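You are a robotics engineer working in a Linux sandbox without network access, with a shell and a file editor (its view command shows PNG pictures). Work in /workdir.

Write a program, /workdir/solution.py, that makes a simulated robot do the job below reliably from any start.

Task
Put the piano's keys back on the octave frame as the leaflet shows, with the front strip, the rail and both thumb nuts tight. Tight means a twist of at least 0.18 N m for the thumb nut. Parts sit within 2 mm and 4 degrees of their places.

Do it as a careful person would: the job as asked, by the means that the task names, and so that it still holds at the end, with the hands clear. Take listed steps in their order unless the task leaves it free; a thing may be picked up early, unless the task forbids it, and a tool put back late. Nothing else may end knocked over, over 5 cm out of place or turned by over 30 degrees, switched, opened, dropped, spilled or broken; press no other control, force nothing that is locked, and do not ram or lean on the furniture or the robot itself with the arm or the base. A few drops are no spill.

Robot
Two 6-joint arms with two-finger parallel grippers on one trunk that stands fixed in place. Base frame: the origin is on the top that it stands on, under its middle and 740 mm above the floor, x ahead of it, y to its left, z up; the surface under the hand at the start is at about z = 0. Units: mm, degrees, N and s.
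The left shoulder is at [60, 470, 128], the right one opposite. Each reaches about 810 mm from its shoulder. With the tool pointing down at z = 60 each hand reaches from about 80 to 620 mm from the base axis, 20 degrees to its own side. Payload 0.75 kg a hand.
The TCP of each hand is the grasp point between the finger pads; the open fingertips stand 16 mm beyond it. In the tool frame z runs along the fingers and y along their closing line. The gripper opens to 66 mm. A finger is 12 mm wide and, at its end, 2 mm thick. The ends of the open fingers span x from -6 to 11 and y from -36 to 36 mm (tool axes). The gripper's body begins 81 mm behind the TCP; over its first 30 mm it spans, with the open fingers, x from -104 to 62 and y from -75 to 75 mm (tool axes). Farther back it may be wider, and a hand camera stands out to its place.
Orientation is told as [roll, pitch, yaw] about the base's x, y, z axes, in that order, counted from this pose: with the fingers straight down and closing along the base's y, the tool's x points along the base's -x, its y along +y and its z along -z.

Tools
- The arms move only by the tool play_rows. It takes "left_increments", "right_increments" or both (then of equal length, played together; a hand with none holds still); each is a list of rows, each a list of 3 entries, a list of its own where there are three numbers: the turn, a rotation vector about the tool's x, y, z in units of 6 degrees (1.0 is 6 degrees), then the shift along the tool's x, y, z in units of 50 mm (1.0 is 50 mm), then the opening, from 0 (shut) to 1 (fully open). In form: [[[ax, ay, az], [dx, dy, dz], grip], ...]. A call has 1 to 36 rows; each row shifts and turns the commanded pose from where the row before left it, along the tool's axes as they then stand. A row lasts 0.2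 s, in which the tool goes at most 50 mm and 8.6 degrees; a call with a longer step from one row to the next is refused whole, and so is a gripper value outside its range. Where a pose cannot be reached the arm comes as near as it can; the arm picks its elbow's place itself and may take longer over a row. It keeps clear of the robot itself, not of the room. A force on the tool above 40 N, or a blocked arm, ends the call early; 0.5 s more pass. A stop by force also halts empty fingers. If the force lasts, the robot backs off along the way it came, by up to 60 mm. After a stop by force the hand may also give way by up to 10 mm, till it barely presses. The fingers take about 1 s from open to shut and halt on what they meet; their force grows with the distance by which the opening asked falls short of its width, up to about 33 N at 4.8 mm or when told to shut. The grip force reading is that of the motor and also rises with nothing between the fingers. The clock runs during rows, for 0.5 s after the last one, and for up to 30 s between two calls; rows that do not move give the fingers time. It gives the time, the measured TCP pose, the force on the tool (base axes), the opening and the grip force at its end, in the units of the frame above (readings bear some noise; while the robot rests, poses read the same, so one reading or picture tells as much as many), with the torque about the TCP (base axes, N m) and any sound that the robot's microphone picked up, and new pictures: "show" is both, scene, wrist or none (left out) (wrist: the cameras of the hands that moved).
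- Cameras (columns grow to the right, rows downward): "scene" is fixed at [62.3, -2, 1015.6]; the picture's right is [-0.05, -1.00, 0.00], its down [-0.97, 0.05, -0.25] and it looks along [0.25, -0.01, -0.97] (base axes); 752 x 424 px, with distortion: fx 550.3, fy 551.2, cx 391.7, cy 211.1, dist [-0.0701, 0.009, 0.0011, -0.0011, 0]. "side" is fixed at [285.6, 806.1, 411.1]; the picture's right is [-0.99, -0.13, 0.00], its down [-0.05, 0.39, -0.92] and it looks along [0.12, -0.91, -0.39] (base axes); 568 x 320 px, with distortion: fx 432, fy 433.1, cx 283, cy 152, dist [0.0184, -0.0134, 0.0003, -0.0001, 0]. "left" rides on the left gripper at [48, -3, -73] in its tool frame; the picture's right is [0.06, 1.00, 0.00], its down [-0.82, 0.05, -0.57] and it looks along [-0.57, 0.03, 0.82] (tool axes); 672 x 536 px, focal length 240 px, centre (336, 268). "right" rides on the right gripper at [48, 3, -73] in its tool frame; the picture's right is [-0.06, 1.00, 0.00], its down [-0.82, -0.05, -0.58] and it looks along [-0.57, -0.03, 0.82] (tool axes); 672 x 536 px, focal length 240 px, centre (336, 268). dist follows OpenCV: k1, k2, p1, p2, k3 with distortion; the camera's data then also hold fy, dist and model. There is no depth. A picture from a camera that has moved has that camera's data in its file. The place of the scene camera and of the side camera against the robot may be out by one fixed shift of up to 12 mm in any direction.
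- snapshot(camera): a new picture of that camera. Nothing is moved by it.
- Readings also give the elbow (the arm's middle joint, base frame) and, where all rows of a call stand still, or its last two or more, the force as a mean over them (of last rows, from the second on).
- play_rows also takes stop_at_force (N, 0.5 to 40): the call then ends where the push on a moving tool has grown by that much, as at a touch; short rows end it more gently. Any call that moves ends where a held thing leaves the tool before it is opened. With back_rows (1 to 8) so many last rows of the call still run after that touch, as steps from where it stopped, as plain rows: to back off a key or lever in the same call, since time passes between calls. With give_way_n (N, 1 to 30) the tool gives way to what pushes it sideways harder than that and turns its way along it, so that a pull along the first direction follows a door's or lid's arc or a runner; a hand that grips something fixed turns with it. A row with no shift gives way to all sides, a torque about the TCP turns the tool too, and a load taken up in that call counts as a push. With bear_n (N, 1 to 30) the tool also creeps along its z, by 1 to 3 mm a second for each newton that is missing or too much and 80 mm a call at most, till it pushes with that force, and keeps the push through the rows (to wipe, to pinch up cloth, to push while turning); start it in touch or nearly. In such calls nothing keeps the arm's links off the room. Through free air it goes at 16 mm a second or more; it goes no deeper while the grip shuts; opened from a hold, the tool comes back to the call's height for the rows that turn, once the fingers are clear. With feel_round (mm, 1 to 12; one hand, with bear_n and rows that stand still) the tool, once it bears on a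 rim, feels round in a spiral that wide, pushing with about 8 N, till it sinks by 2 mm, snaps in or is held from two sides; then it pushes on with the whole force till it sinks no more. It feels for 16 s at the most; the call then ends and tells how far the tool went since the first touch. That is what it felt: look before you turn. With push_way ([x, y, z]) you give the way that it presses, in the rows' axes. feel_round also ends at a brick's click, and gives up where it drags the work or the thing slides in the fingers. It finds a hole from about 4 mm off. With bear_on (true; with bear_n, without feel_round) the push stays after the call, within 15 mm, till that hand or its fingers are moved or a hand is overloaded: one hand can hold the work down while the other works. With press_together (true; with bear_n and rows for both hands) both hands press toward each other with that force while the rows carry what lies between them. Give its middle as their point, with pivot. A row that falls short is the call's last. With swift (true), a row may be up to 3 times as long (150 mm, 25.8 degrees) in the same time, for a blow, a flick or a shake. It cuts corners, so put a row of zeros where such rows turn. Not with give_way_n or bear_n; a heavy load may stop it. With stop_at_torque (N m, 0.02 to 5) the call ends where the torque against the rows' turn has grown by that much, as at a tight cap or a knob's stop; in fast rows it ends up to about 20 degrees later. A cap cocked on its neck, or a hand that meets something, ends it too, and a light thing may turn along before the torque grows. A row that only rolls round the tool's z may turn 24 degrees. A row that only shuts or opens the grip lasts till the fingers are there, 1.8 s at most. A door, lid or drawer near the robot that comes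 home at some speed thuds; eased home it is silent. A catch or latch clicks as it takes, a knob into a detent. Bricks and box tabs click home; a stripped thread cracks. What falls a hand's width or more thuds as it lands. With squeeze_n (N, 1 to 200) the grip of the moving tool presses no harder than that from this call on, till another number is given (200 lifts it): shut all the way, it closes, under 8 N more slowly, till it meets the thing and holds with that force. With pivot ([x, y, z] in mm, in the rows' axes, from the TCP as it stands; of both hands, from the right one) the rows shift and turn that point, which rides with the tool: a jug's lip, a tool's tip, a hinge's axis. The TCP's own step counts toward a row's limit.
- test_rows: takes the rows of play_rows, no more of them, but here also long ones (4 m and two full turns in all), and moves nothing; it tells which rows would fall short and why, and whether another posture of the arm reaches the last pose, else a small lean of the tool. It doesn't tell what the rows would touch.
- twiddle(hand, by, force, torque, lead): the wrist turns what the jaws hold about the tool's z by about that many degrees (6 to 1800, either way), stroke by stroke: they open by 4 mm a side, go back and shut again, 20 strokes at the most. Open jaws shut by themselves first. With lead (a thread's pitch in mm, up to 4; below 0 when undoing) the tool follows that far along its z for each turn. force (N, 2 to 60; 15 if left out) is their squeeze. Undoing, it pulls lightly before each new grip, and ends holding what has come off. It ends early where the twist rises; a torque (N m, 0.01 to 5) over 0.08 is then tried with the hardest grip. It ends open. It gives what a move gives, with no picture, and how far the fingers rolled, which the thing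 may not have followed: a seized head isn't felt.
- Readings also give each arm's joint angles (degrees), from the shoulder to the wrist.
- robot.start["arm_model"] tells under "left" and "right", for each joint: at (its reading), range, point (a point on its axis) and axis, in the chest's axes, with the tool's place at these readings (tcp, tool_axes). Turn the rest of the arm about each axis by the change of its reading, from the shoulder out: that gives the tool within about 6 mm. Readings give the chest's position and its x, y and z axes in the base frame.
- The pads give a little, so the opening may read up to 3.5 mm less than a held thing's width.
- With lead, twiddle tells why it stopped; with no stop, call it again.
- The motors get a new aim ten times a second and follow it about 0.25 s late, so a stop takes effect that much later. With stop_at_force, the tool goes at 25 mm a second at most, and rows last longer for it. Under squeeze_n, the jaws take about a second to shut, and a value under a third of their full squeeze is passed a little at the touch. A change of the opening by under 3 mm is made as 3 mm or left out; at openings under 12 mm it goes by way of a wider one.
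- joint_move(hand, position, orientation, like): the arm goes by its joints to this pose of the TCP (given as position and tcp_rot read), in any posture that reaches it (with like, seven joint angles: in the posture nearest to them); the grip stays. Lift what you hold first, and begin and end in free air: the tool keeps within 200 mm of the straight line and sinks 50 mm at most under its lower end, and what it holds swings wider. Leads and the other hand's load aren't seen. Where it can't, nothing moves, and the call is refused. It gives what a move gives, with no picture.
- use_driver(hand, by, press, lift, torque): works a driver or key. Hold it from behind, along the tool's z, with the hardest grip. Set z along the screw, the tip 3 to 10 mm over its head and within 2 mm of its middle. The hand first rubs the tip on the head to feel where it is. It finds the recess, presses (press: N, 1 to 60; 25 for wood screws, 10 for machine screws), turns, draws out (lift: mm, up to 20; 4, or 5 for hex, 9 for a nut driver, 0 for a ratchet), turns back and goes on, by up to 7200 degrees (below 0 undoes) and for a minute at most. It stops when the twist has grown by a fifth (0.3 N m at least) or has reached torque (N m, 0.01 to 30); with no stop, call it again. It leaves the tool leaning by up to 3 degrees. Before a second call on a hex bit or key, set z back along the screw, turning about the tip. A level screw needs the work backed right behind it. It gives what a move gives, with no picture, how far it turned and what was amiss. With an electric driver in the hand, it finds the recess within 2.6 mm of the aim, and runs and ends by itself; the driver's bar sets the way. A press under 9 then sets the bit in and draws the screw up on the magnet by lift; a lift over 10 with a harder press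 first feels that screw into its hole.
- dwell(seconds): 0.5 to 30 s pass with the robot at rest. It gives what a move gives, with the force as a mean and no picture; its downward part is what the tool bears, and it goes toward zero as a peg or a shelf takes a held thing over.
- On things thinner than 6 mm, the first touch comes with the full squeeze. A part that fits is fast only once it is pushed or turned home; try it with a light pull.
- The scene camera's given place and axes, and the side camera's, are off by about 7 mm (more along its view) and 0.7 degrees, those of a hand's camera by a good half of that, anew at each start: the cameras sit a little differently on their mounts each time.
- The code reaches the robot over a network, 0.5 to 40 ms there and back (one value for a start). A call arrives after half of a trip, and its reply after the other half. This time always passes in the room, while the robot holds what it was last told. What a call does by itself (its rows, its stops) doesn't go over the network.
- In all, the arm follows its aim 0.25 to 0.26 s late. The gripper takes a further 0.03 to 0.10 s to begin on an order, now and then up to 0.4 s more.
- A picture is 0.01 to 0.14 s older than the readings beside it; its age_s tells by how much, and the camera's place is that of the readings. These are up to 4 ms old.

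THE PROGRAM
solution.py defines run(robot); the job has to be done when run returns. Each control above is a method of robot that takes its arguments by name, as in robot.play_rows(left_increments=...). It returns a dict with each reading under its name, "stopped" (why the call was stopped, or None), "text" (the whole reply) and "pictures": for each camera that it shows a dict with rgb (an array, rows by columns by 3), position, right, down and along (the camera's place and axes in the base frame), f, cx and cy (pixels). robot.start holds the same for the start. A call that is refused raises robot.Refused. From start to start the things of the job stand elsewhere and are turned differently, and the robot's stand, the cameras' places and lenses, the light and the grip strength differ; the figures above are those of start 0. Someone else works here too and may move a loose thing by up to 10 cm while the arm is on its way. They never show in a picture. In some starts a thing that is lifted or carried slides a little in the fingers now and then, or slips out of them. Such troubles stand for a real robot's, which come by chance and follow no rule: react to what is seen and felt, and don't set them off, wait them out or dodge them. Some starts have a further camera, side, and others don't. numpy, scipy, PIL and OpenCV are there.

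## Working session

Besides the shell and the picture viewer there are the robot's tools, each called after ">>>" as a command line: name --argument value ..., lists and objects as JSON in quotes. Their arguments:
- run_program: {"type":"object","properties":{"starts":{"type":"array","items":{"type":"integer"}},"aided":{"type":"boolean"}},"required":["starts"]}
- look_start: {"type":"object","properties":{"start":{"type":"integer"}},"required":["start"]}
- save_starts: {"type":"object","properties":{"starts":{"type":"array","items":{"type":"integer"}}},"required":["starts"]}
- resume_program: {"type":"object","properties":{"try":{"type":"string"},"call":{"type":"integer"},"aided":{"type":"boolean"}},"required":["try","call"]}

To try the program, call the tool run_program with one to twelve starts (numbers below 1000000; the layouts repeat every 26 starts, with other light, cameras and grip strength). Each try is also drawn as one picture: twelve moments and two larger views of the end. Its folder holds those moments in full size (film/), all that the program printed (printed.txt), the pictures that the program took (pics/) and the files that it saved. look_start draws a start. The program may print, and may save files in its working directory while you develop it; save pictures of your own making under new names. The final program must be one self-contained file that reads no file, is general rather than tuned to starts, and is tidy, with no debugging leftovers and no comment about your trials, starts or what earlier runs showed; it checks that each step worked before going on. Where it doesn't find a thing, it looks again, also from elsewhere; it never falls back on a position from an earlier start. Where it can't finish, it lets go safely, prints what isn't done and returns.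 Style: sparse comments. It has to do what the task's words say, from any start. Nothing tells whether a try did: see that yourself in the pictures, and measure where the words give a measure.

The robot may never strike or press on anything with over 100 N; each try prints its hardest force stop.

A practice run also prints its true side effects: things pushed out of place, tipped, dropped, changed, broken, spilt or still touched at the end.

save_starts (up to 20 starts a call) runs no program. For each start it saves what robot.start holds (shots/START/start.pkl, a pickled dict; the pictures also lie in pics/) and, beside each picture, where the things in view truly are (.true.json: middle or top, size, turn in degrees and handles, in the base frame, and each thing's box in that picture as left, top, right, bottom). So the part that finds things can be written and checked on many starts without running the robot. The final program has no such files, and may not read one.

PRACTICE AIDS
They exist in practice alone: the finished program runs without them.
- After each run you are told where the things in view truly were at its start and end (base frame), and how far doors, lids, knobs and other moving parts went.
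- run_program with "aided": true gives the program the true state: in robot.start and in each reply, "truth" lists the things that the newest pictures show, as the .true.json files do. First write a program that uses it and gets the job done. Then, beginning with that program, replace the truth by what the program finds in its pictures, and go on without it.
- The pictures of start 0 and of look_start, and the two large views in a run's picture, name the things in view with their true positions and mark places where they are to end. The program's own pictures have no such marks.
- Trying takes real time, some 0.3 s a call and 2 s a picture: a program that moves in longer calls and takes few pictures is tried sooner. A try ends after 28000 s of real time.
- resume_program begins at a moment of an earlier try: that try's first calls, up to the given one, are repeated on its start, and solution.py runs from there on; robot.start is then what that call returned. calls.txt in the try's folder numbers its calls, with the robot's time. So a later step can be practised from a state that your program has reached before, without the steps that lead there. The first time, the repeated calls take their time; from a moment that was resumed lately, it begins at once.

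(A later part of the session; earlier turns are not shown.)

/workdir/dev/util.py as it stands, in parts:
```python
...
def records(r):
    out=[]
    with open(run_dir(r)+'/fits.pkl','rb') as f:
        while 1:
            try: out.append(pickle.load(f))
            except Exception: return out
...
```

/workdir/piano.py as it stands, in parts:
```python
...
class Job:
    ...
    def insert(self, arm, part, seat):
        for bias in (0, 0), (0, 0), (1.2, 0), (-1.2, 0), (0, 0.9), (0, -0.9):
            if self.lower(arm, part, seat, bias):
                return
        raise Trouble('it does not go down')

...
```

>>> run_program --starts '[202,204,205,207,215,219,222,226]'

```text
start 202: the program ran to its end; ended at 1064 s after 686 calls; force stops 0; side effects: none; picture: runs/027_start202/film.png
truly, at the start (base frame, mm): octave frame middle [297.0, 0.0, 48.0], turned -91.0 degrees; red-dot key middle [322.0, 315.0, 22.0], turned -91.0 degrees; black piano key middle [311.0, -258.0, 28.0], turned -91.0 degrees; orange-dot key middle [312.0, -160.0, 22.0], turned -91.0 degrees; black piano key middle [310.0, -300.0, 28.0], turned -91.0 degrees; yellow-dot key middle [320.0, 215.0, 22.0], turned -91.0 degrees; green-dot key middle [311.0, -210.0, 22.0], turned -91.0 degrees; black piano key middle [309.0, -342.0, 28.0], turned -91.0 degrees; blue-dot key middle [323.0, 365.0, 22.0], turned -91.0 degrees; black piano key middle [430.0, -247.0, 28.0], turned -1.0 degrees; purple-dot key middle [319.0, 165.0, 22.0], turned -91.0 degrees; black piano key middle [472.0, -247.0, 28.0], turned -1.0 degrees; pink-dot key middle [321.0, 265.0, 22.0], turned -91.0 degrees; front strip middle [471.0, 262.0, 25.0], turned -91.0 degrees; key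 rail middle [465.0, -3.0, 19.0], turned -91.0 degrees; thumb nut middle [197.0, 303.0, 21.0], turned -91.0 degrees
truly, at the end (base frame, mm): octave frame middle [295.0, 2.0, 48.0], turned -90.0 degrees; red-dot key middle [303.0, 72.0, 46.0], turned -90.0 degrees; black piano key middle [329.0, 62.0, 52.0], turned -90.0 degrees; orange-dot key middle [303.0, 49.0, 46.0], turned -90.0 degrees; black piano key middle [329.0, -34.0, 52.0], turned -90.0 degrees; yellow-dot key middle [302.0, 26.0, 46.0], turned -90.0 degrees; green-dot key middle [303.0, 2.0, 46.0], turned -90.0 degrees; black piano key middle [328.0, -60.0, 52.0], turned -90.0 degrees; blue-dot key middle [302.0, -22.0, 46.0], turned -90.0 degrees; black piano key middle [328.0, 34.0, 52.0], turned -90.0 degrees; purple-dot key middle [302.0, -45.0, 46.0], turned -90.0 degrees; black piano key middle [328.0, -7.0, 52.0], turned -90.0 degrees; pink-dot key middle [303.0, -69.0, 46.0], turned -90.0 degrees; front strip middle [192.0, 2.0, 39.0], turned -90.0 degrees; key rail middle [361.0, 2.0, 64.0], turned -90.0 degrees; thumb nut middle [360.0, -102.0, 80.0], turned 65.0 degrees
ssss|C pLc|D pdpLc|E pLc|F p<123:it is not where it was>sspLc|G pLc|A pLc|B pdpLc|black pdpLc|black pLc|black pLc|black pLc|black pLc|strip pLc|rail p<457:it is not where it was>pLc|nut pLTc|nut pdpLTc calls 686 t 1064 real 2068

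start 204: the program ran to its end; ended at 1021 s after 671 calls; force stops 0; side effects: none; picture: runs/027_start204/film.png
truly, at the start (base frame, mm): octave frame middle [293.0, -4.0, 48.0], turned -88.0 degrees; red-dot key middle [300.0, 312.0, 22.0], turned -88.0 degrees; black piano key middle [321.0, -261.0, 28.0], turned -88.0 degrees; orange-dot key middle [316.0, -163.0, 22.0], turned -88.0 degrees; black piano key middle [322.0, -303.0, 28.0], turned -88.0 degrees; yellow-dot key middle [303.0, 212.0, 22.0], turned -88.0 degrees; green-dot key middle [318.0, -213.0, 22.0], turned -88.0 degrees; black piano key middle [324.0, -345.0, 28.0], turned -88.0 degrees; blue-dot key middle [298.0, 362.0, 22.0], turned -88.0 degrees; black piano key middle [439.0, -243.0, 28.0], turned 2.0 degrees; purple-dot key middle [305.0, 162.0, 22.0], turned -88.0 degrees; black piano key middle [481.0, -241.0, 28.0], turned 2.0 degrees; pink-dot key middle [301.0, 262.0, 22.0], turned -88.0 degrees; front strip middle [451.0, 267.0, 25.0], turned -88.0 degrees; key rail middle [461.0, 2.0, 19.0], turned -88.0 degrees; thumb nut middle [175.0, 292.0, 21.0], turned -88.0 degrees
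truly, at the end (base frame, mm): octave frame middle [292.0, -3.0, 48.0], turned -88.0 degrees; red-dot key middle [298.0, 67.0, 46.0], turned -88.0 degrees; black piano key middle [323.0, 59.0, 52.0], turned -88.0 degrees; orange-dot key middle [299.0, 44.0, 46.0], turned -88.0 degrees; black piano key middle [327.0, -38.0, 52.0], turned -88.0 degrees; yellow-dot key middle [299.0, 21.0, 46.0], turned -88.0 degrees; green-dot key middle [300.0, -3.0, 46.0], turned -88.0 degrees; black piano key middle [328.0, -64.0, 52.0], turned -88.0 degrees; blue-dot key middle [300.0, -26.0, 46.0], turned -88.0 degrees; black piano key middle [325.0, 31.0, 52.0], turned -88.0 degrees; purple-dot key middle [301.0, -50.0, 46.0], turned -88.0 degrees; black piano key middle [326.0, -10.0, 52.0], turned -88.0 degrees; pink-dot key middle [303.0, -73.0, 46.0], turned -88.0 degrees; front strip middle [189.0, -7.0, 39.0], turned -88.0 degrees; key rail middle [358.0, -1.0, 64.0], turned -87.0 degrees; thumb nut middle [362.0, -105.0, 80.0], turned -11.0 degrees
ssss|C pLc|D pLc|E pLc|F pLc|G pLc|A pLc|B pdpLc|black pdpLc|black pLc|black pLLc|black pLc|black pLc|strip pLc|rail p<469:it is not where it was>pLc|nut pLTc|nut pdpLTc calls 671 t 1021 real 2186

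start 205: the program ran to its end; ended at 233 s after 142 calls; force stops 0; side effects: none; picture: runs/027_start205/film.png
truly, at the start (base frame, mm): octave frame middle [303.0, -12.0, 48.0], turned -91.0 degrees; red-dot key middle [328.0, 302.0, 22.0], turned -91.0 degrees; black piano key middle [317.0, -271.0, 28.0], turned -91.0 degrees; orange-dot key middle [318.0, -173.0, 22.0], turned -91.0 degrees; black piano key middle [316.0, -313.0, 28.0], turned -91.0 degrees; yellow-dot key middle [326.0, 202.0, 22.0], turned -91.0 degrees; green-dot key middle [317.0, -223.0, 22.0], turned -91.0 degrees; black piano key middle [315.0, -355.0, 28.0], turned -91.0 degrees; blue-dot key middle [329.0, 352.0, 22.0], turned -91.0 degrees; black piano key middle [436.0, -259.0, 28.0], turned -1.0 degrees; purple-dot key middle [325.0, 152.0, 22.0], turned -91.0 degrees; black piano key middle [478.0, -260.0, 28.0], turned -1.0 degrees; pink-dot key middle [327.0, 252.0, 22.0], turned -91.0 degrees; front strip middle [477.0, 249.0, 25.0], turned -91.0 degrees; key rail middle [471.0, -16.0, 19.0], turned -91.0 degrees; thumb nut middle [203.0, 290.0, 21.0], turned -91.0 degrees
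truly, at the end (base frame, mm): octave frame middle [303.0, -12.0, 48.0], turned -91.0 degrees; red-dot key middle [313.0, 57.0, 46.0], turned -91.0 degrees; black piano key middle [317.0, -271.0, 28.0], turned -91.0 degrees; orange-dot key middle [312.0, 34.0, 46.0], turned -91.0 degrees; black piano key middle [316.0, -313.0, 28.0], turned -91.0 degrees; yellow-dot key middle [311.0, 11.0, 46.0], turned -91.0 degrees; green-dot key middle [317.0, -223.0, 22.0], turned -91.0 degrees; black piano key middle [315.0, -355.0, 28.0], turned -91.0 degrees; blue-dot key middle [329.0, 352.0, 22.0], turned -91.0 degrees; black piano key middle [436.0, -259.0, 28.0], turned -1.0 degrees; purple-dot key middle [325.0, 152.0, 22.0], turned -91.0 degrees; black piano key middle [478.0, -260.0, 28.0], turned -1.0 degrees; pink-dot key middle [327.0, 252.0, 22.0], turned -91.0 degrees; front strip middle [477.0, 249.0, 25.0], turned -91.0 degrees; key rail middle [471.0, -16.0, 19.0], turned -91.0 degrees; thumb nut middle [203.0, 290.0, 21.0], turned -91.0 degrees
ssss|C pLc|D pLc|E pLc|F ssssssssss<141:it is nowhere to be seen> calls 142 t 233 real 417

start 207: the program ran to its end; ended at 1210 s after 756 calls; force stops 0; side effects: none; picture: runs/027_start207/film.png
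truly, at the start (base frame, mm): octave frame middle [292.0, 12.0, 48.0], turned -92.0 degrees; red-dot key middle [322.0, 326.0, 22.0], turned -92.0 degrees; black piano key middle [301.0, -247.0, 28.0], turned -92.0 degrees; orange-dot key middle [304.0, -149.0, 22.0], turned -92.0 degrees; black piano key middle [299.0, -289.0, 28.0], turned -92.0 degrees; yellow-dot key middle [318.0, 226.0, 22.0], turned -92.0 degrees; green-dot key middle [302.0, -199.0, 22.0], turned -92.0 degrees; black piano key middle [298.0, -331.0, 28.0], turned -92.0 degrees; blue-dot key middle [324.0, 376.0, 22.0], turned -92.0 degrees; black piano key middle [420.0, -238.0, 28.0], turned -2.0 degrees; purple-dot key middle [316.0, 176.0, 22.0], turned -92.0 degrees; black piano key middle [462.0, -239.0, 28.0], turned -2.0 degrees; pink-dot key middle [320.0, 276.0, 22.0], turned -92.0 degrees; front strip middle [470.0, 270.0, 25.0], turned -92.0 degrees; key rail middle [460.0, 5.0, 19.0], turned -92.0 degrees; thumb nut middle [197.0, 316.0, 21.0], turned -92.0 degrees
truly, at the end (base frame, mm): octave frame middle [292.0, 12.0, 48.0], turned -92.0 degrees; red-dot key middle [302.0, 82.0, 46.0], turned -92.0 degrees; black piano key middle [327.0, 72.0, 52.0], turned -92.0 degrees; orange-dot key middle [301.0, 59.0, 46.0], turned -92.0 degrees; black piano key middle [324.0, -25.0, 52.0], turned -92.0 degrees; yellow-dot key middle [301.0, 35.0, 46.0], turned -92.0 degrees; green-dot key middle [299.0, 12.0, 46.0], turned -92.0 degrees; black piano key middle [323.0, -51.0, 52.0], turned -92.0 degrees; blue-dot key middle [299.0, -12.0, 46.0], turned -92.0 degrees; black piano key middle [327.0, 44.0, 52.0], turned -92.0 degrees; purple-dot key middle [298.0, -35.0, 46.0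], turned -92.0 degrees; black piano key middle [325.0, 3.0, 52.0], turned -92.0 degrees; pink-dot key middle [297.0, -58.0, 46.0], turned -92.0 degrees; front strip middle [189.0, 16.0, 39.0], turned -92.0 degrees; key rail middle [358.0, 9.0, 64.0], turned -92.0 degrees; thumb nut middle [354.0, -94.0, 80.0], turned 104.0 degrees
ssss|C pLc|D pdpLc|E pLc|F pLc|G pLc|A pLc|B p<207:it is not where it was>sspdpLc|black pdpLc|black pdpLc|black pLc|black pLc|black pL<429:the right arm stopped: stopped in row 5 (right hand): the held thing left the tool; the commanded pose is now the measured one>spLc|strip p<466:it is not where it was>sssp<480:it is not where it was>pLLc|rail pL<535:the left arm stopped: stopped in row 6 (left hand): the held thing left the tool; the commanded pose is now the measured one>sp<540:it is not where it was>sp<544:it is not where it was>sp<548:it is not where it was>pL<556:the left arm stopped: stopped in row 6 (left hand): the held thing left the tool; the commanded pose is now the measured one>sspLc|nut pLTc|nut pdpLTc calls 756 t 1210 real 2235

start 215: the program ran to its end; ended at 1126 s after 718 calls; force stops 0; side effects: none; picture: runs/027_start215/film.png
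truly, at the start (base frame, mm): octave frame middle [290.0, 23.0, 48.0], turned -93.0 degrees; red-dot key middle [327.0, 336.0, 22.0], turned -93.0 degrees; black piano key middle [293.0, -236.0, 28.0], turned -93.0 degrees; orange-dot key middle [298.0, -138.0, 22.0], turned -93.0 degrees; black piano key middle [291.0, -278.0, 28.0], turned -93.0 degrees; yellow-dot key middle [321.0, 236.0, 22.0], turned -93.0 degrees; green-dot key middle [295.0, -188.0, 22.0], turned -93.0 degrees; black piano key middle [288.0, -320.0, 28.0], turned -93.0 degrees; blue-dot key middle [330.0, 386.0, 22.0], turned -93.0 degrees; black piano key middle [413.0, -229.0, 28.0], turned -3.0 degrees; purple-dot key middle [318.0, 186.0, 22.0], turned -93.0 degrees; black piano key middle [455.0, -231.0, 28.0], turned -3.0 degrees; pink-dot key middle [324.0, 286.0, 22.0], turned -93.0 degrees; front strip middle [474.0, 277.0, 25.0], turned -93.0 degrees; key rail middle [458.0, 13.0, 19.0], turned -93.0 degrees; thumb nut middle [201.0, 329.0, 21.0], turned -93.0 degrees
truly, at the end (base frame, mm): octave frame middle [288.0, 23.0, 48.0], turned -94.0 degrees; red-dot key middle [301.0, 93.0, 46.0], turned -93.0 degrees; black piano key middle [325.0, 83.0, 52.0], turned -94.0 degrees; orange-dot key middle [300.0, 70.0, 46.0], turned -94.0 degrees; black piano key middle [319.0, -14.0, 52.0], turned -94.0 degrees; yellow-dot key middle [297.0, 47.0, 46.0], turned -94.0 degrees; green-dot key middle [296.0, 23.0, 46.0], turned -94.0 degrees; black piano key middle [318.0, -41.0, 52.0], turned -94.0 degrees; blue-dot key middle [294.0, -1.0, 46.0], turned -93.0 degrees; black piano key middle [324.0, 54.0, 52.0], turned -94.0 degrees; purple-dot key middle [293.0, -24.0, 46.0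], turned -94.0 degrees; black piano key middle [321.0, 13.0, 52.0], turned -94.0 degrees; pink-dot key middle [292.0, -48.0, 46.0], turned -94.0 degrees; front strip middle [185.0, 29.0, 39.0], turned -94.0 degrees; key rail middle [355.0, 20.0, 64.0], turned -94.0 degrees; thumb nut middle [348.0, -85.0, 80.0], turned 59.0 degrees
ssss|C pLc|D p<47:it is not where it was>sssssspdpLc|E pLc|F pLc|G pLc|A pLc|B pLLc|black pdpLc|black pdpLc|black pLc|black pLc|black pLc|strip pLc|rail p<510:it is not where it was>pLc|nut pLTc|nut pdpLTc calls 718 t 1126 real 2325

start 219: the program ran to its end; ended at 1255 s after 822 calls; force stops 0; side effects: none; picture: runs/027_start219/film.png
truly, at the start (base frame, mm): octave frame middle [288.0, -24.0, 48.0], turned -89.0 degrees; red-dot key middle [301.0, 291.0, 22.0], turned -89.0 degrees; black piano key middle [312.0, -282.0, 28.0], turned -89.0 degrees; orange-dot key middle [309.0, -184.0, 22.0], turned -89.0 degrees; black piano key middle [312.0, -324.0, 28.0], turned -89.0 degrees; yellow-dot key middle [302.0, 191.0, 22.0], turned -89.0 degrees; green-dot key middle [310.0, -234.0, 22.0], turned -89.0 degrees; black piano key middle [313.0, -366.0, 28.0], turned -89.0 degrees; blue-dot key middle [300.0, 341.0, 22.0], turned -89.0 degrees; black piano key middle [430.0, -266.0, 28.0], turned 1.0 degrees; purple-dot key middle [303.0, 141.0, 22.0], turned -89.0 degrees; black piano key middle [472.0, -265.0, 28.0], turned 1.0 degrees; pink-dot key middle [302.0, 241.0, 22.0], turned -89.0 degrees; front strip middle [452.0, 243.0, 25.0], turned -89.0 degrees; key rail middle [456.0, -22.0, 19.0], turned -89.0 degrees; thumb nut middle [176.0, 274.0, 21.0], turned -89.0 degrees
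truly, at the end (base frame, mm): octave frame middle [288.0, -25.0, 48.0], turned -89.0 degrees; red-dot key middle [295.0, 45.0, 46.0], turned -89.0 degrees; black piano key middle [321.0, 36.0, 52.0], turned -89.0 degrees; orange-dot key middle [296.0, 22.0, 46.0], turned -89.0 degrees; black piano key middle [321.0, -33.0, 52.0], turned -90.0 degrees; yellow-dot key middle [295.0, -2.0, 46.0], turned -89.0 degrees; green-dot key middle [296.0, -25.0, 46.0], turned -89.0 degrees; black piano key middle [322.0, -60.0, 52.0], turned -89.0 degrees; blue-dot key middle [296.0, -49.0, 46.0], turned -89.0 degrees; black piano key middle [321.0, 8.0, 52.0], turned -90.0 degrees; purple-dot key middle [296.0, -72.0, 46.0], turned -89.0 degrees; black piano key middle [322.0, -87.0, 52.0], turned -89.0 degrees; pink-dot key middle [297.0, -95.0, 46.0], turned -89.0 degrees; front strip middle [185.0, -26.0, 39.0], turned -89.0 degrees; key rail middle [353.0, -24.0, 64.0], turned -89.0 degrees; thumb nut middle [355.0, -128.0, 80.0], turned 32.0 degrees
ssss|C pLc|D pLc|E p<83:it is not where it was>pLc|F pLc|G pLc|A pdpLc|B pdpLc|black pLc|black pLc|black pLLc|black pLc|black sssspLc|strip pL<468:the held part is not as expected>dspL<520:the held part is not as expected>dspL<544:the held part is not as expected>dspL<574:the held part is not as expected>dspLc|rail pLc|nut pLTc|nut pdpLTc calls 822 t 1255 real 2601

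start 222: the program ran to its end; ended at 556 s after 356 calls; force stops 0; side effects: none; picture: runs/027_start222/film.png
truly, at the start (base frame, mm): octave frame middle [299.0, -21.0, 48.0], turned -94.0 degrees; red-dot key middle [339.0, 292.0, 22.0], turned -94.0 degrees; black piano key middle [301.0, -280.0, 28.0], turned -94.0 degrees; orange-dot key middle [306.0, -182.0, 22.0], turned -94.0 degrees; black piano key middle [298.0, -322.0, 28.0], turned -94.0 degrees; yellow-dot key middle [332.0, 192.0, 22.0], turned -94.0 degrees; green-dot key middle [303.0, -232.0, 22.0], turned -94.0 degrees; black piano key middle [295.0, -364.0, 28.0], turned -94.0 degrees; blue-dot key middle [342.0, 342.0, 22.0], turned -94.0 degrees; black piano key middle [420.0, -274.0, 28.0], turned -4.0 degrees; purple-dot key middle [328.0, 142.0, 22.0], turned -94.0 degrees; black piano key middle [462.0, -277.0, 28.0], turned -4.0 degrees; pink-dot key middle [335.0, 242.0, 22.0], turned -94.0 degrees; front strip middle [485.0, 232.0, 25.0], turned -94.0 degrees; key rail middle [467.0, -32.0, 19.0], turned -94.0 degrees; thumb nut middle [213.0, 286.0, 21.0], turned -94.0 degrees
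truly, at the end (base frame, mm): octave frame middle [299.0, -21.0, 48.0], turned -94.0 degrees; red-dot key middle [312.0, 49.0, 46.0], turned -94.0 degrees; black piano key middle [301.0, -280.0, 28.0], turned -94.0 degrees; orange-dot key middle [310.0, 25.0, 46.0], turned -94.0 degrees; black piano key middle [298.0, -322.0, 28.0], turned -94.0 degrees; yellow-dot key middle [309.0, 2.0, 46.0], turned -94.0 degrees; green-dot key middle [307.0, -22.0, 46.0], turned -94.0 degrees; black piano key middle [295.0, -364.0, 28.0], turned -94.0 degrees; blue-dot key middle [305.0, -45.0, 46.0], turned -94.0 degrees; black piano key middle [337.0, 38.0, 52.0], turned -93.0 degrees; purple-dot key middle [304.0, -68.0, 46.0], turned -94.0 degrees; black piano key middle [335.0, 9.0, 52.0], turned -94.0 degrees; pink-dot key middle [302.0, -92.0, 46.0], turned -94.0 degrees; front strip middle [485.0, 232.0, 25.0], turned -94.0 degrees; key rail middle [467.0, -32.0, 19.0], turned -94.0 degrees; thumb nut middle [213.0, 286.0, 21.0], turned -94.0 degrees
ssss|C pLc|D pLc|E pLc|F pLc|G pLc|A pdpLc|B pdpLc|black pdpLc|black pLc|black ssssssssss<355:it is nowhere to be seen> calls 356 t 556 real 985

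start 226: the program ran to its end; ended at 1019 s after 668 calls; force stops 0; side effects: none; picture: runs/027_start226/film.png
truly, at the start (base frame, mm): octave frame middle [299.0, -22.0, 48.0], turned -93.0 degrees; red-dot key middle [336.0, 291.0, 22.0], turned -93.0 degrees; black piano key middle [303.0, -281.0, 28.0], turned -93.0 degrees; orange-dot key middle [308.0, -183.0, 22.0], turned -93.0 degrees; black piano key middle [301.0, -323.0, 28.0], turned -93.0 degrees; yellow-dot key middle [330.0, 191.0, 22.0], turned -93.0 degrees; green-dot key middle [305.0, -233.0, 22.0], turned -93.0 degrees; black piano key middle [298.0, -365.0, 28.0], turned -93.0 degrees; blue-dot key middle [338.0, 341.0, 22.0], turned -93.0 degrees; black piano key middle [423.0, -274.0, 28.0], turned -3.0 degrees; purple-dot key middle [327.0, 141.0, 22.0], turned -93.0 degrees; black piano key middle [465.0, -276.0, 28.0], turned -3.0 degrees; pink-dot key middle [333.0, 241.0, 22.0], turned -93.0 degrees; front strip middle [482.0, 232.0, 25.0], turned -93.0 degrees; key rail middle [467.0, -32.0, 19.0], turned -93.0 degrees; thumb nut middle [191.0, 284.0, 21.0], turned 172.0 degrees
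truly, at the end (base frame, mm): octave frame middle [299.0, -22.0, 48.0], turned -93.0 degrees; red-dot key middle [311.0, 47.0, 46.0], turned -93.0 degrees; black piano key middle [337.0, 36.0, 52.0], turned -93.0 degrees; orange-dot key middle [310.0, 24.0, 46.0], turned -93.0 degrees; black piano key middle [332.0, -33.0, 52.0], turned -93.0 degrees; yellow-dot key middle [308.0, 1.0, 46.0], turned -93.0 degrees; green-dot key middle [307.0, -22.0, 46.0], turned -93.0 degrees; black piano key middle [295.0, -356.0, 28.0], turned -91.0 degrees; blue-dot key middle [306.0, -47.0, 46.0], turned -93.0 degrees; black piano key middle [335.0, 8.0, 52.0], turned -93.0 degrees; purple-dot key middle [305.0, -70.0, 46.0], turned -93.0 degrees; black piano key middle [465.0, -276.0, 28.0], turned -3.0 degrees; pink-dot key middle [303.0, -93.0, 46.0], turned -93.0 degrees; front strip middle [482.0, 232.0, 25.0], turned -93.0 degrees; key rail middle [467.0, -32.0, 19.0], turned -93.0 degrees; thumb nut middle [191.0, 284.0, 21.0], turned 172.0 degrees
ssss|C pLc|D pLc|E pLc|F pLc|G pdpLc|A pdpLc|B pdpLc|black pdpLc|black pLc|black pLc|black pL<416:the frame is not where it was>dspL<450:the frame is not where it was>dspL<474:the frame is not where it was>dspL<506:the frame is not where it was>dspL<530:the frame is not where it was>dspL<560:the frame is not where it was>dspL<586:the frame is not where it was>dspL<614:the frame is not where it was>dspL<636:the frame is not where it was>dspL<662:the frame is not where it was><662:the frame is not where it was>d calls 668 t 1019 real 1938
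```

```bash
cd /workdir && cp -r src tmp/src_1800 && cat dev/util.py && cat dev/det.py && cat dev/mz.py && cat dev/lg.sh && cat dev/t18.py
```

```text
import sys,pickle,glob,types,json,time;sys.path.insert(0,'/workdir')
import piano
from piano import *
np.set_printoptions(precision=2,suppress=True,linewidth=200)
DOT=dict(zip(['red','orange','yellow','green','blue','purple','pink'],'CDEFGAB'))
def truth_parts(things):
    out=[]
    for t in things:
        n=t['name'];T=pose([*t['centre'][:2],12])@turn(z=t['yaw']+90)
        if n=='octave frame': T[2,3]=0;k='frame'
        elif 'dot' in n: k=DOT[n.split('-')[0]];T=T@shift(85.5,-HEAD_Y[k])
        else: k={'black piano key':'black','key rail':'rail','front strip':'strip','thumb nut':'nut'}[n]
        if k=='black': T=T@shift(59.2)
        if k in('rail','strip'): T=T@turn(z=90)
        out.append(Part(k,T))
    return out
def draw(scene,v,S=1.5,things=None):
    im=(np.exp(v.log)-25)[...,::-1].clip(0,255);im[~v.clear]=im[~v.clear]*.8+[0,0,40];im=cv2.resize(im.astype('u1'),None,fx=S,fy=S,interpolation=cv2.INTER_CUBIC)
    pts,sl,own,(uv,n,pa,pb)=scene.edges(v,things or scene.things_for(v))
    if len(uv):
        d,w=v.find_edges(uv,n,pa,pb,2)
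        for p,ok in zip(uv,(abs(d)<1)&(w>.1)): cv2.circle(im,tuple(np.round((p+.5)*S*8-4).astype(int)),7,(255,255,0) if ok else (255,0,255),-1,cv2.LINE_AA,3)
    return im
def sheet(ims,cols,f='/workdir/tmp/a.jpg'):
    ims=list(ims)
    while len(ims)%cols: ims.append(ims[0]*0)
    cv2.imwrite(f,np.vstack([np.hstack(ims[i:i+cols]) for i in range(0,len(ims),cols)]),[1,88])
sys.path.insert(0,'/workdir/dev')
import wrap,os
def run_dir(r): return sorted(glob.glob(f'/workdir/runs/{r}*'))[0] if '_' not in r else f"/workdir/runs/{r.split('_')[0]}_start{r.split('_')[1]}"
def records(r):
    out=[]
    with open(run_dir(r)+'/fits.pkl','rb') as f:
        while 1:
            try: out.append(pickle.load(f))
            except Exception: return out
def picfile(r,call):
    d=run_dir(r);snaps=[int(l.split()[0]) for l in open(d+'/calls.txt') if 'snapshot' in l]
    fs=sorted((f for f in glob.glob(d+'/pics/*.png') if '/000_' not in f),key=lambda f:int(f.split('/')[-1].split('_')[0]))
    return fs[len(fs)-len(snaps)+snaps.index(call)] if call in snaps else None
def picture(r,call,side):
    b=picfile(r,call)[:-4];p=json.load(open(b+'.json'));p['rgb']=cv2.imread(b+'.png')[...,::-1];return p
_st={}
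def rebuild(r,rec,when='before'):
    if r not in _st: _st[r]=pickle.load(open(run_dir(r)+'/start.pkl','rb'))
    arms=[Arm(types.SimpleNamespace(start=_st[r]),s) for s in('left','right')];sc=Scene(arms);ps=wrap.restore(sc,rec[when])
    a=arms[rec['side']=='right'];v=View(a,picture(r,rec['call'],a.side));return sc,v,ps
def refit(sc,v,ps,rec,**k):
    g=lambda i: sc.frame if i<0 else ps[i]
    return sc.fit(v,{g(i):s for i,s in rec['free'].items()},rec['things'] and [g(i) for i in rec['things']],**{**rec['k'],**k})
np.set_printoptions(precision=2,suppress=True,linewidth=200)
def moves(r):
    out=[]
    with open(run_dir(r)+'/moves.pkl','rb') as f:
        while 1:
            try: out.append(pickle.load(f))
            except Exception: return out
def arms_of(r):
    st=pickle.load(open(run_dir(r)+'/start.pkl','rb'));return {s:Arm(types.SimpleNamespace(start=st),s) for s in('left','right')}
"""detector benchmark on survey pictures: det.py kinds run..."""
from util import *
import re,collections
kinds=sys.argv[1].split(',');tot=collections.Counter()
for r in sys.argv[2:]:
    R=records(r);L=open(run_dir(r)+'/log.txt').read().split('\n');calls=[];sv=0
    for l in L:
        if '] survey' in l: sv=1
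        elif '] pick' in l: sv=0
        elif sv and ' fit ' in l: calls.append(int(l[1:].split(']')[0]));sv=0
    sid=int(r.split('_')[1])%26;th=truth_parts(json.load(open(f'/workdir/shots/{sid}/pics/000_scene.true.json'))['things']);out=[]
    for c in calls[:10]:
        rec=[x for x in R if x['call']==c][-1];sc,v,ps=rebuild(r,rec,'after')
        if sc.mat is None: find_mat(sc,v)
        ks=[k for k in kinds if not any(p.kind==k and p.carrier for p in sc.parts)]
        sc.parts=[p for p in sc.parts if p.kind not in ks];n=len(sc.parts);m0=sc.missing;sc.missing=lambda k:k in ks and m0(k)
        C=sc.frame.pose@inv(th[0].pose);find_parts(sc,v);s=''
        for t in th:
            if t.kind not in ks: continue
            P=apply(C@t.pose,t.shape.centre*[1,1,1.8]+np.linspace(-.53,.53,24)[:,None]*(t.shape.high-t.shape.low)*[1,0,0]);vis=v.shows(v.project(P)[0]).mean()
            e=min([norm((p.centre-apply(C,t.centre))[:2]) for p in sc.parts[n:] if p.kind==t.kind],default=999)
            if e<25 or vis>.8: s+=f'{t.kind[:2]}{"-" if e>=25 else int(e)}';tot[t.kind,'miss' if e>=25 else 'off' if e>5 else 'ok']+=1
        bad=[p for p in sc.parts[n:] if p.kind!='nut' and min([norm((p.centre-apply(C,t.centre))[:2]) for t in th if t.kind==p.kind],default=0)>=25]
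        for p in bad: s+=f' FALSE {p.kind} {p.centre}';tot[p.kind,'false']+=1
        out.append(f'{c}:{s}')
    print(r,*out,flush=True)
print(sorted(tot.items()))
from util import *
# mz.py S x0 y0 x1 y1 cols run:call[r][f] ...   (f: refit with current code)
S=float(sys.argv[1]);x0,y0,x1,y1=[int(int(v)*S) for v in sys.argv[2:6]];cols=int(sys.argv[6]);ims=[];C={}
for a in sys.argv[7:]:
    if ':' in a: r,a=a.split(':')
    if r not in C: C[r]={x['call']:x for x in records(r)}
    c=int(a.rstrip('rf'))
    if c in C[r] and 'r' not in a:
        sc,v,ps=rebuild(r,C[r][c],'before' if 'f' in a else 'after')
        if 'f' in a:
            piano.GOOD_MATCH=.2;m=refit(sc,v,ps,C[r][c]);print(r,c,round(m.get(sc.frame,0),2),[(ps[i].kind,round(m.get(ps[i],0),2),ps[i].place[:3,3]) for i in C[r][c]['free'] if i>=0])
        im=draw(sc,v,S)
    else: im=cv2.resize(cv2.imread(picfile(r,c)),None,fx=S,fy=S,interpolation=cv2.INTER_CUBIC)
    im=(255*(im[y0:y1,x0:x1]/255)**.7).astype('u1');cv2.putText(im,f'{r}:{c}',(5,im.shape[0]-8),0,.6,(0,255,255),2);ims.append(im)
sheet(ims,cols)
#!/bin/sh
# lg.sh run_start from to [width]
grep -v "joints allow" /workdir/runs/$(echo $1 | sed 's/_/_start/')/log.txt | awk -F'[][]' -v a=$2 -v b=$3 '/^\[/ && $2>=a && $2<=b' | sed 's/ off \[[^]]*\]//; s/  */ /g; s/\[ /[/g' | cut -c1-${4:-170}
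from util import *
import collections
kind=sys.argv[1];piano.GOOD_MATCH=0.3;out=collections.defaultdict(list)
for r in [a for a in sys.argv[2:] if a[0]!='-']:
    R={}
    for rec in records(r): R.setdefault(rec['call'],rec)
    s=''
    for c,rec in R.items():
        fr=[i for i in rec['free'] if i>=0 and rec['before']['parts'][i][0]==kind]
        if not fr: continue
        i=fr[0];k,T,car=rec['before']['parts'][i];cat='loose' if car is None else 'seat' if car=='frame' else 'held'
        sc,v,ps=rebuild(r,rec);m=refit(sc,v,ps,rec);p=ps[i];out[cat].append(m.get(p,0))
        x=apply(inv(p.pose)@v.arm.pose,TIP)[0] if cat!='seat' else p.place[2,3]
        s+=f' {c}{cat[0]}:{100*rec["match"].get(i,0):.0f}>{100*m.get(p,0):.0f}({x:.1f})'
    if '-v' in sys.argv: print(r,s,flush=True)
for k in out: print(k,len(out[k]),np.percentile(out[k],[0,5,10,50,90]))
```

```bash
cd /workdir && head -30 runs/027_start205/log.txt | cut -c1-170; echo; tail -26 runs/027_start205/log.txt | cut -c1-170; ls runs/027_start205/pics | head -20
```

```text
[3] survey left (280, 130, 300, 0) t=7
[5]  fit l fr 0.94  [284.4 132.7 295.0] off [ 0.0  0.2  0.1 -2.8 -0.5 -0.0] F [315.4  -6.9] 2.0 0.2s
[5] survey left (215, 270, 250, 0) t=10
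[7]  fit l fr 0.85  [217.2 268.6 251.9] off [ 0.1  0.0  0.1 -3.1 -0.4 -1.5] F [315.0  -3.4] 0.5 1.2s
[10] survey right (280, 130, 300, 0) t=31
[12]  fit r fr 0.93  [ 289.5 -119.6  299.6] off [ 1.8  0.6 -0.5 -4.8 -2.7 -0.9] F [307.8 -10.5] -0.8 1.3s
[12] survey right (215, 270, 250, 0) t=35
[14]  fit r fr 0.88  [ 213.9 -270.7  250.0] off [ 1.8  0.8 -0.6 -5.0 -2.8 -1.1] F [308.8 -10.5] -0.6 0.7s
[14] install C  t=44
[14] pick left C  t=44
[17]  fit l fr 0.00 C 1.00 [326.4 309.4  89.6] off [ 1.0  0.4 -0.3 -3.0 -0.5 -1.5] F [308.2 -10.0] -0.5 0.5s
[19]  fit l fr 0.00 C 1.00 [324.8 309.1  61.8] off [ 1.1  0.3 -0.3 -3.1 -0.4 -1.3] F [307.7  -9.7] -0.5 0.6s
[21]  fit l fr 0.00 C 1.00 [322.8 308.6  36.8] off [ 1.2  0.3 -0.2 -3.1 -0.3 -1.1] F [307.4  -9.5] -0.4 0.4s
[22] lower left C  (0, 0) t=60
[24]  fit l fr 0.99 C 0.94 hand [-95.0  -0.2   7.6] [-0.0 -0.3  0.1] [315.2  67.6 110.9] off [ 0.6  0.1 -0.1 -3.0 -0.2 -2.0] F [306.9  -8.1] -0.5 0.8s
[26]  fit l fr 0.99 C 0.98 hand [-95.1  -0.2   7.6] [-0.0 -0.3  0.1] [308.9  67.1  96.5] off [ 0.5  0.1 -0.2 -3.0 -0.1 -2.0] F [306.9  -7.9] -0.5 0.5s
[26]    C [37.1 36.3 36.4] [-1.7  0.4 -1.7 -0.1] [0.0 0.0 0.0] 0 | fr 0.99 C 0.98 hand [-95.1  -0.2   7.6] [-0.0 -0.3  0.1] fz 1.9
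[28]  fit l fr 0.99 C 0.99 hand [-95.1  -0.2   7.6] [-0.0 -0.3  0.1] [309.3  66.5  88.8] off [ 0.5  0.1 -0.2 -2.9 -0.1 -2.0] F [306.9  -7.7] -0.5 0.8s
[28]    C [29.5 28.5 28.6] [-1.2 -0.7 -1.2 -0.7] [0.5 0.8 0.3] 0 | fr 0.99 C 0.99 hand [-95.1  -0.2   7.6] [-0.0 -0.3  0.1] fz 1.7
[30]  fit l fr 0.99 C 0.99 hand [-95.1  -0.2   7.6] [-0.0 -0.3  0.1] [309.0  66.9  87.8] off [ 0.5  0.1 -0.2 -2.9 -0.1 -2.1] F [306.8  -7.5] -0.5 0.5s
[30]    C [28.3 27.6 27.7] [-1.4 -0.7 -1.4 -0.2] [1.6 0.9 1.2] 0 | fr 0.99 C 0.99 hand [-95.1  -0.2   7.6] [-0.0 -0.3  0.1] fz 1.8
[32]  fit l fr 0.99 C 0.99 hand [-95.0  -0.2   7.6] [-0.0 -0.3  0.1] [310.4  67.4  86.9] off [ 0.5  0.1 -0.2 -2.8 -0.0 -2.1] F [306.7  -7.4] -0.5 0.4s
[32]    C [28.0 26.2 26.3] [ 0.0 -0.5  0.1  0.3] [1.2 0.7 1.9] 0 | fr 0.99 C 0.99 hand [-95.0  -0.2   7.6] [-0.0 -0.3  0.1] fz 1.2
[34]  fit l fr 0.99 C 1.00 hand [-95.1  -0.2   7.6] [-0.0 -0.3  0.1] [310.3  67.6  83.9] off [ 0.5  0.1 -0.1 -2.8 -0.0 -2.1] F [306.8  -7.5] -0.5 0.4s
[34]    C [25.1 23.2 23.4] [-0.1 -0.2 -0.1  0.7] [1.1 0.7 1.0] 0 | fr 0.99 C 1.00 hand [-95.1  -0.2   7.6] [-0.0 -0.3  0.1] fz 2.1
[36]  fit l fr 0.99 C 0.99 hand [-95.1  -0.2   7.6] [-0.1 -0.3  0.1] [310.0  68.1  81.7] off [ 0.4  0.1 -0.2 -2.8 -0.0 -2.2] F [306.7  -7.4] -0.5 0.5s
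[36]    C [22.6 21.2 21.3] [-0.3  0.6 -0.3  0.9] [ 1.6 -0.1  2.0] 0 | fr 0.99 C 0.99 hand [-95.1  -0.2   7.6] [-0.1 -0.3  0.1] fz 0.5
[38]  fit l fr 0.99 C 0.99 hand [-95.1  -0.2   7.6] [-0.1 -0.3  0.1] [310.0  68.0  80.7] off [ 0.4  0.1 -0.2 -2.8 -0.0 -2.2] F [306.6  -7.4] -0.5 0.5s
[38]    C [21.7 20.3 20.4] [-0.2  0.6 -0.2  0.6] [ 1.7 -0.1  2.8] 0 | fr 0.99 C 0.99 hand [-95.1  -0.2   7.6] [-0.1 -0.3  0.1] fz 2.1
[40]  fit l fr 0.98 C 0.98 hand [-95.1  -0.2   7.6] [-0.1 -0.3  0.1] [310.6  67.0  78.6] off [ 0.4  0.1 -0.2 -2.8 -0.0 -2.2] F [306.6  -7.3] -0.5 0.6s

[111] check left E  t=161
[112]  fit l fr 0.98 E 1.00 [307.4   6.7 106.1] off [ 0.9  0.4 -0.7 -2.8  0.1 -1.9] F [303.7 -11.2] -0.8 0.9s
[112]    E check 1.0 [[-0.3  0.1  0.0] [-0.3  0.1  0.5] [-0.3  0.1  0.4]] | fr 0.98 E 1.00 fz -2.3
[112] install F  t=161
[112] survey left (300, 60, 230, 0) t=161
[114]  fit l fr 0.97  [297.7  60.8 229.4] off [ 0.9  0.4 -0.6 -2.8  0.0 -1.9] F [303.7 -11.2] -0.8 0.9s
[114] survey right (300, 60, 230, 0) t=164
[117]  fit r fr 0.94  [299.0 -66.9 231.8] off [ 2.3  0.3 -0.1 -4.8 -2.6 -0.5] F [303.7 -11.3] -0.8 1.2s
[117] survey left (350, 260, 290, -12) t=175
[120]  fit l fr 0.82  [350.9 262.1 292.8] off [ 0.9  0.4 -0.2 -3.0 -0.1 -2.0] F [303.4 -11.1] -0.8 0.4s
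[120] survey right (350, 260, 290, -12) t=183
[123]  fit r fr 0.98  [ 348.3 -263.4  288.5] off [ 2.3  0.2 -0.0 -4.8 -2.5 -0.6] F [303.5 -11.1] -0.8 1.0s
[123] survey left (220, 400, 230, 0) t=190
[126]  fit l fr 0.79  [218.6 402.7 230.3] off [ 1.1  0.4 -0.2 -2.9 -0.1 -2.0] F [303.5 -11.1] -0.8 0.4s
[126] survey right (220, 400, 230, 0) t=196
[129]  fit r fr 0.94  [ 217.0 -401.6  234.4] off [ 2.3  0.1 -0.2 -4.9 -2.4 -0.7] F [303.8 -11.0] -0.8 0.3s
[129] survey left (280, 130, 300, 0) t=202
[132]  fit l fr 0.89  [282.0 130.0 299.2] off [ 0.8  0.2 -0.1 -2.8 -0.2 -2.0] F [303.7 -11.0] -0.8 0.8s
[132] survey right (280, 130, 300, 0) t=208
[135]  fit r fr 0.96  [ 278.8 -127.1  293.8] off [ 2.4  0.4 -0.2 -5.0 -2.6 -0.6] F [304.0 -11.1] -0.7 0.7s
[135] survey left (215, 270, 250, 0) t=216
[138]  fit l fr 0.94  [212.1 269.1 248.8] off [ 0.9  0.2 -0.2 -2.8 -0.2 -2.0] F [304.1 -11.1] -0.7 0.6s
[138] survey right (215, 270, 250, 0) t=223
[141]  fit r fr 0.87  [ 215.6 -272.3  251.9] off [ 2.4  0.3 -0.1 -4.9 -2.7 -0.6] F [304.2 -11.1] -0.7 0.6s
[141] TROUBLE in install it is nowhere to be seen
[141] PRINT Stopped at the key F: it is nowhere to be seen. Not in place: key F, key G, key A, key B, key C#, key D#, key F#, key G#, key A#, front strip, rail, left thum
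000_left.json
000_left.png
000_right.json
000_right.png
000_scene.json
000_scene.png
000_side.json
000_side.png
004_left.json
004_left.png
006_left.json
006_left.png
009_left.json
009_left.png
013_right.json
013_right.png
016_right.json
016_right.png
019_right.json
019_right.png
```

```bash
cd /workdir && python dev/mz.py 1 0 0 672 536 3 027_205:12 14 123 027_222:12 14 5 && python - <<'E'
import sys;sys.path.insert(0,'dev')
from util import *
for r in '027_205','027_222':
    for x in records(r):
        if x['call'] in (7,12,14,17): print(r,x['call'],[(k,T[:2,3].round().tolist()) for k,T,c in x['before']['parts']])
E
```

```text
027_205 7 [('D', [426.0, -160.0]), ('A', [414.0, 163.0]), ('E', [413.0, 210.0]), ('G', [407.0, 365.0]), ('B', [411.0, 259.0]), ('C', [408.0, 318.0]), ('black', [428.0, -205.0]), ('nut', [200.0, 290.0]), ('nut', [203.0, 226.0])]
027_205 12 [('D', [419.0, -164.0]), ('A', [416.0, 160.0]), ('E', [416.0, 206.0]), ('G', [415.0, 362.0]), ('B', [416.0, 256.0]), ('C', [415.0, 316.0]), ('black', [419.0, -208.0]), ('nut', [206.0, 294.0]), ('nut', [206.0, 230.0]), ('strip', [480.0, 261.0])]
027_205 14 [('D', [409.0, -172.0]), ('A', [414.0, 152.0]), ('E', [414.0, 199.0]), ('G', [417.0, 356.0]), ('B', [415.0, 248.0]), ('C', [416.0, 308.0]), ('black', [409.0, -216.0]), ('nut', [205.0, 289.0]), ('nut', [205.0, 225.0]), ('strip', [480.0, 253.0]), ('black', [382.0, -352.0]), ('black', [383.0, -269.0]), ('black', [382.0, -311.0])]
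027_205 17 [('D', [410.0, -172.0]), ('A', [415.0, 152.0]), ('E', [416.0, 199.0]), ('G', [417.0, 356.0]), ('B', [415.0, 249.0]), ('C', [416.0, 309.0]), ('black', [410.0, -217.0]), ('nut', [205.0, 289.0]), ('nut', [205.0, 225.0]), ('strip', [480.0, 253.0]), ('black', [383.0, -354.0]), ('black', [384.0, -270.0]), ('black', [384.0, -312.0]), ('black', [445.0, -198.0])]
027_222 7 [('A', [417.0, 142.0]), ('E', [420.0, 189.0]), ('D', [398.0, -181.0]), ('B', [422.0, 238.0]), ('nut', [216.0, 289.0]), ('nut', [212.0, 225.0]), ('strip', [489.0, 269.0])]
027_222 12 [('A', [416.0, 142.0]), ('E', [419.0, 188.0]), ('D', [398.0, -181.0]), ('B', [422.0, 239.0]), ('nut', [215.0, 290.0]), ('nut', [211.0, 225.0]), ('strip', [488.0, 270.0]), ('G', [428.0, 345.0]), ('C', [425.0, 298.0])]
027_222 14 [('A', [412.0, 137.0]), ('E', [416.0, 184.0]), ('D', [388.0, -185.0]), ('B', [419.0, 233.0]), ('nut', [214.0, 288.0]), ('nut', [209.0, 224.0]), ('strip', [486.0, 263.0]), ('G', [427.0, 339.0]), ('C', [424.0, 292.0]), ('F', [385.0, -230.0])]
027_222 17 [('A', [413.0, 138.0]), ('E', [416.0, 184.0]), ('D', [391.0, -185.0]), ('B', [419.0, 233.0]), ('nut', [213.0, 287.0]), ('nut', [208.0, 223.0]), ('strip', [486.0, 264.0]), ('G', [426.0, 339.0]), ('C', [423.0, 293.0]), ('F', [388.0, -230.0]), ('black', [466.0, -215.0]), ('black', [424.0, -212.0])]
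```

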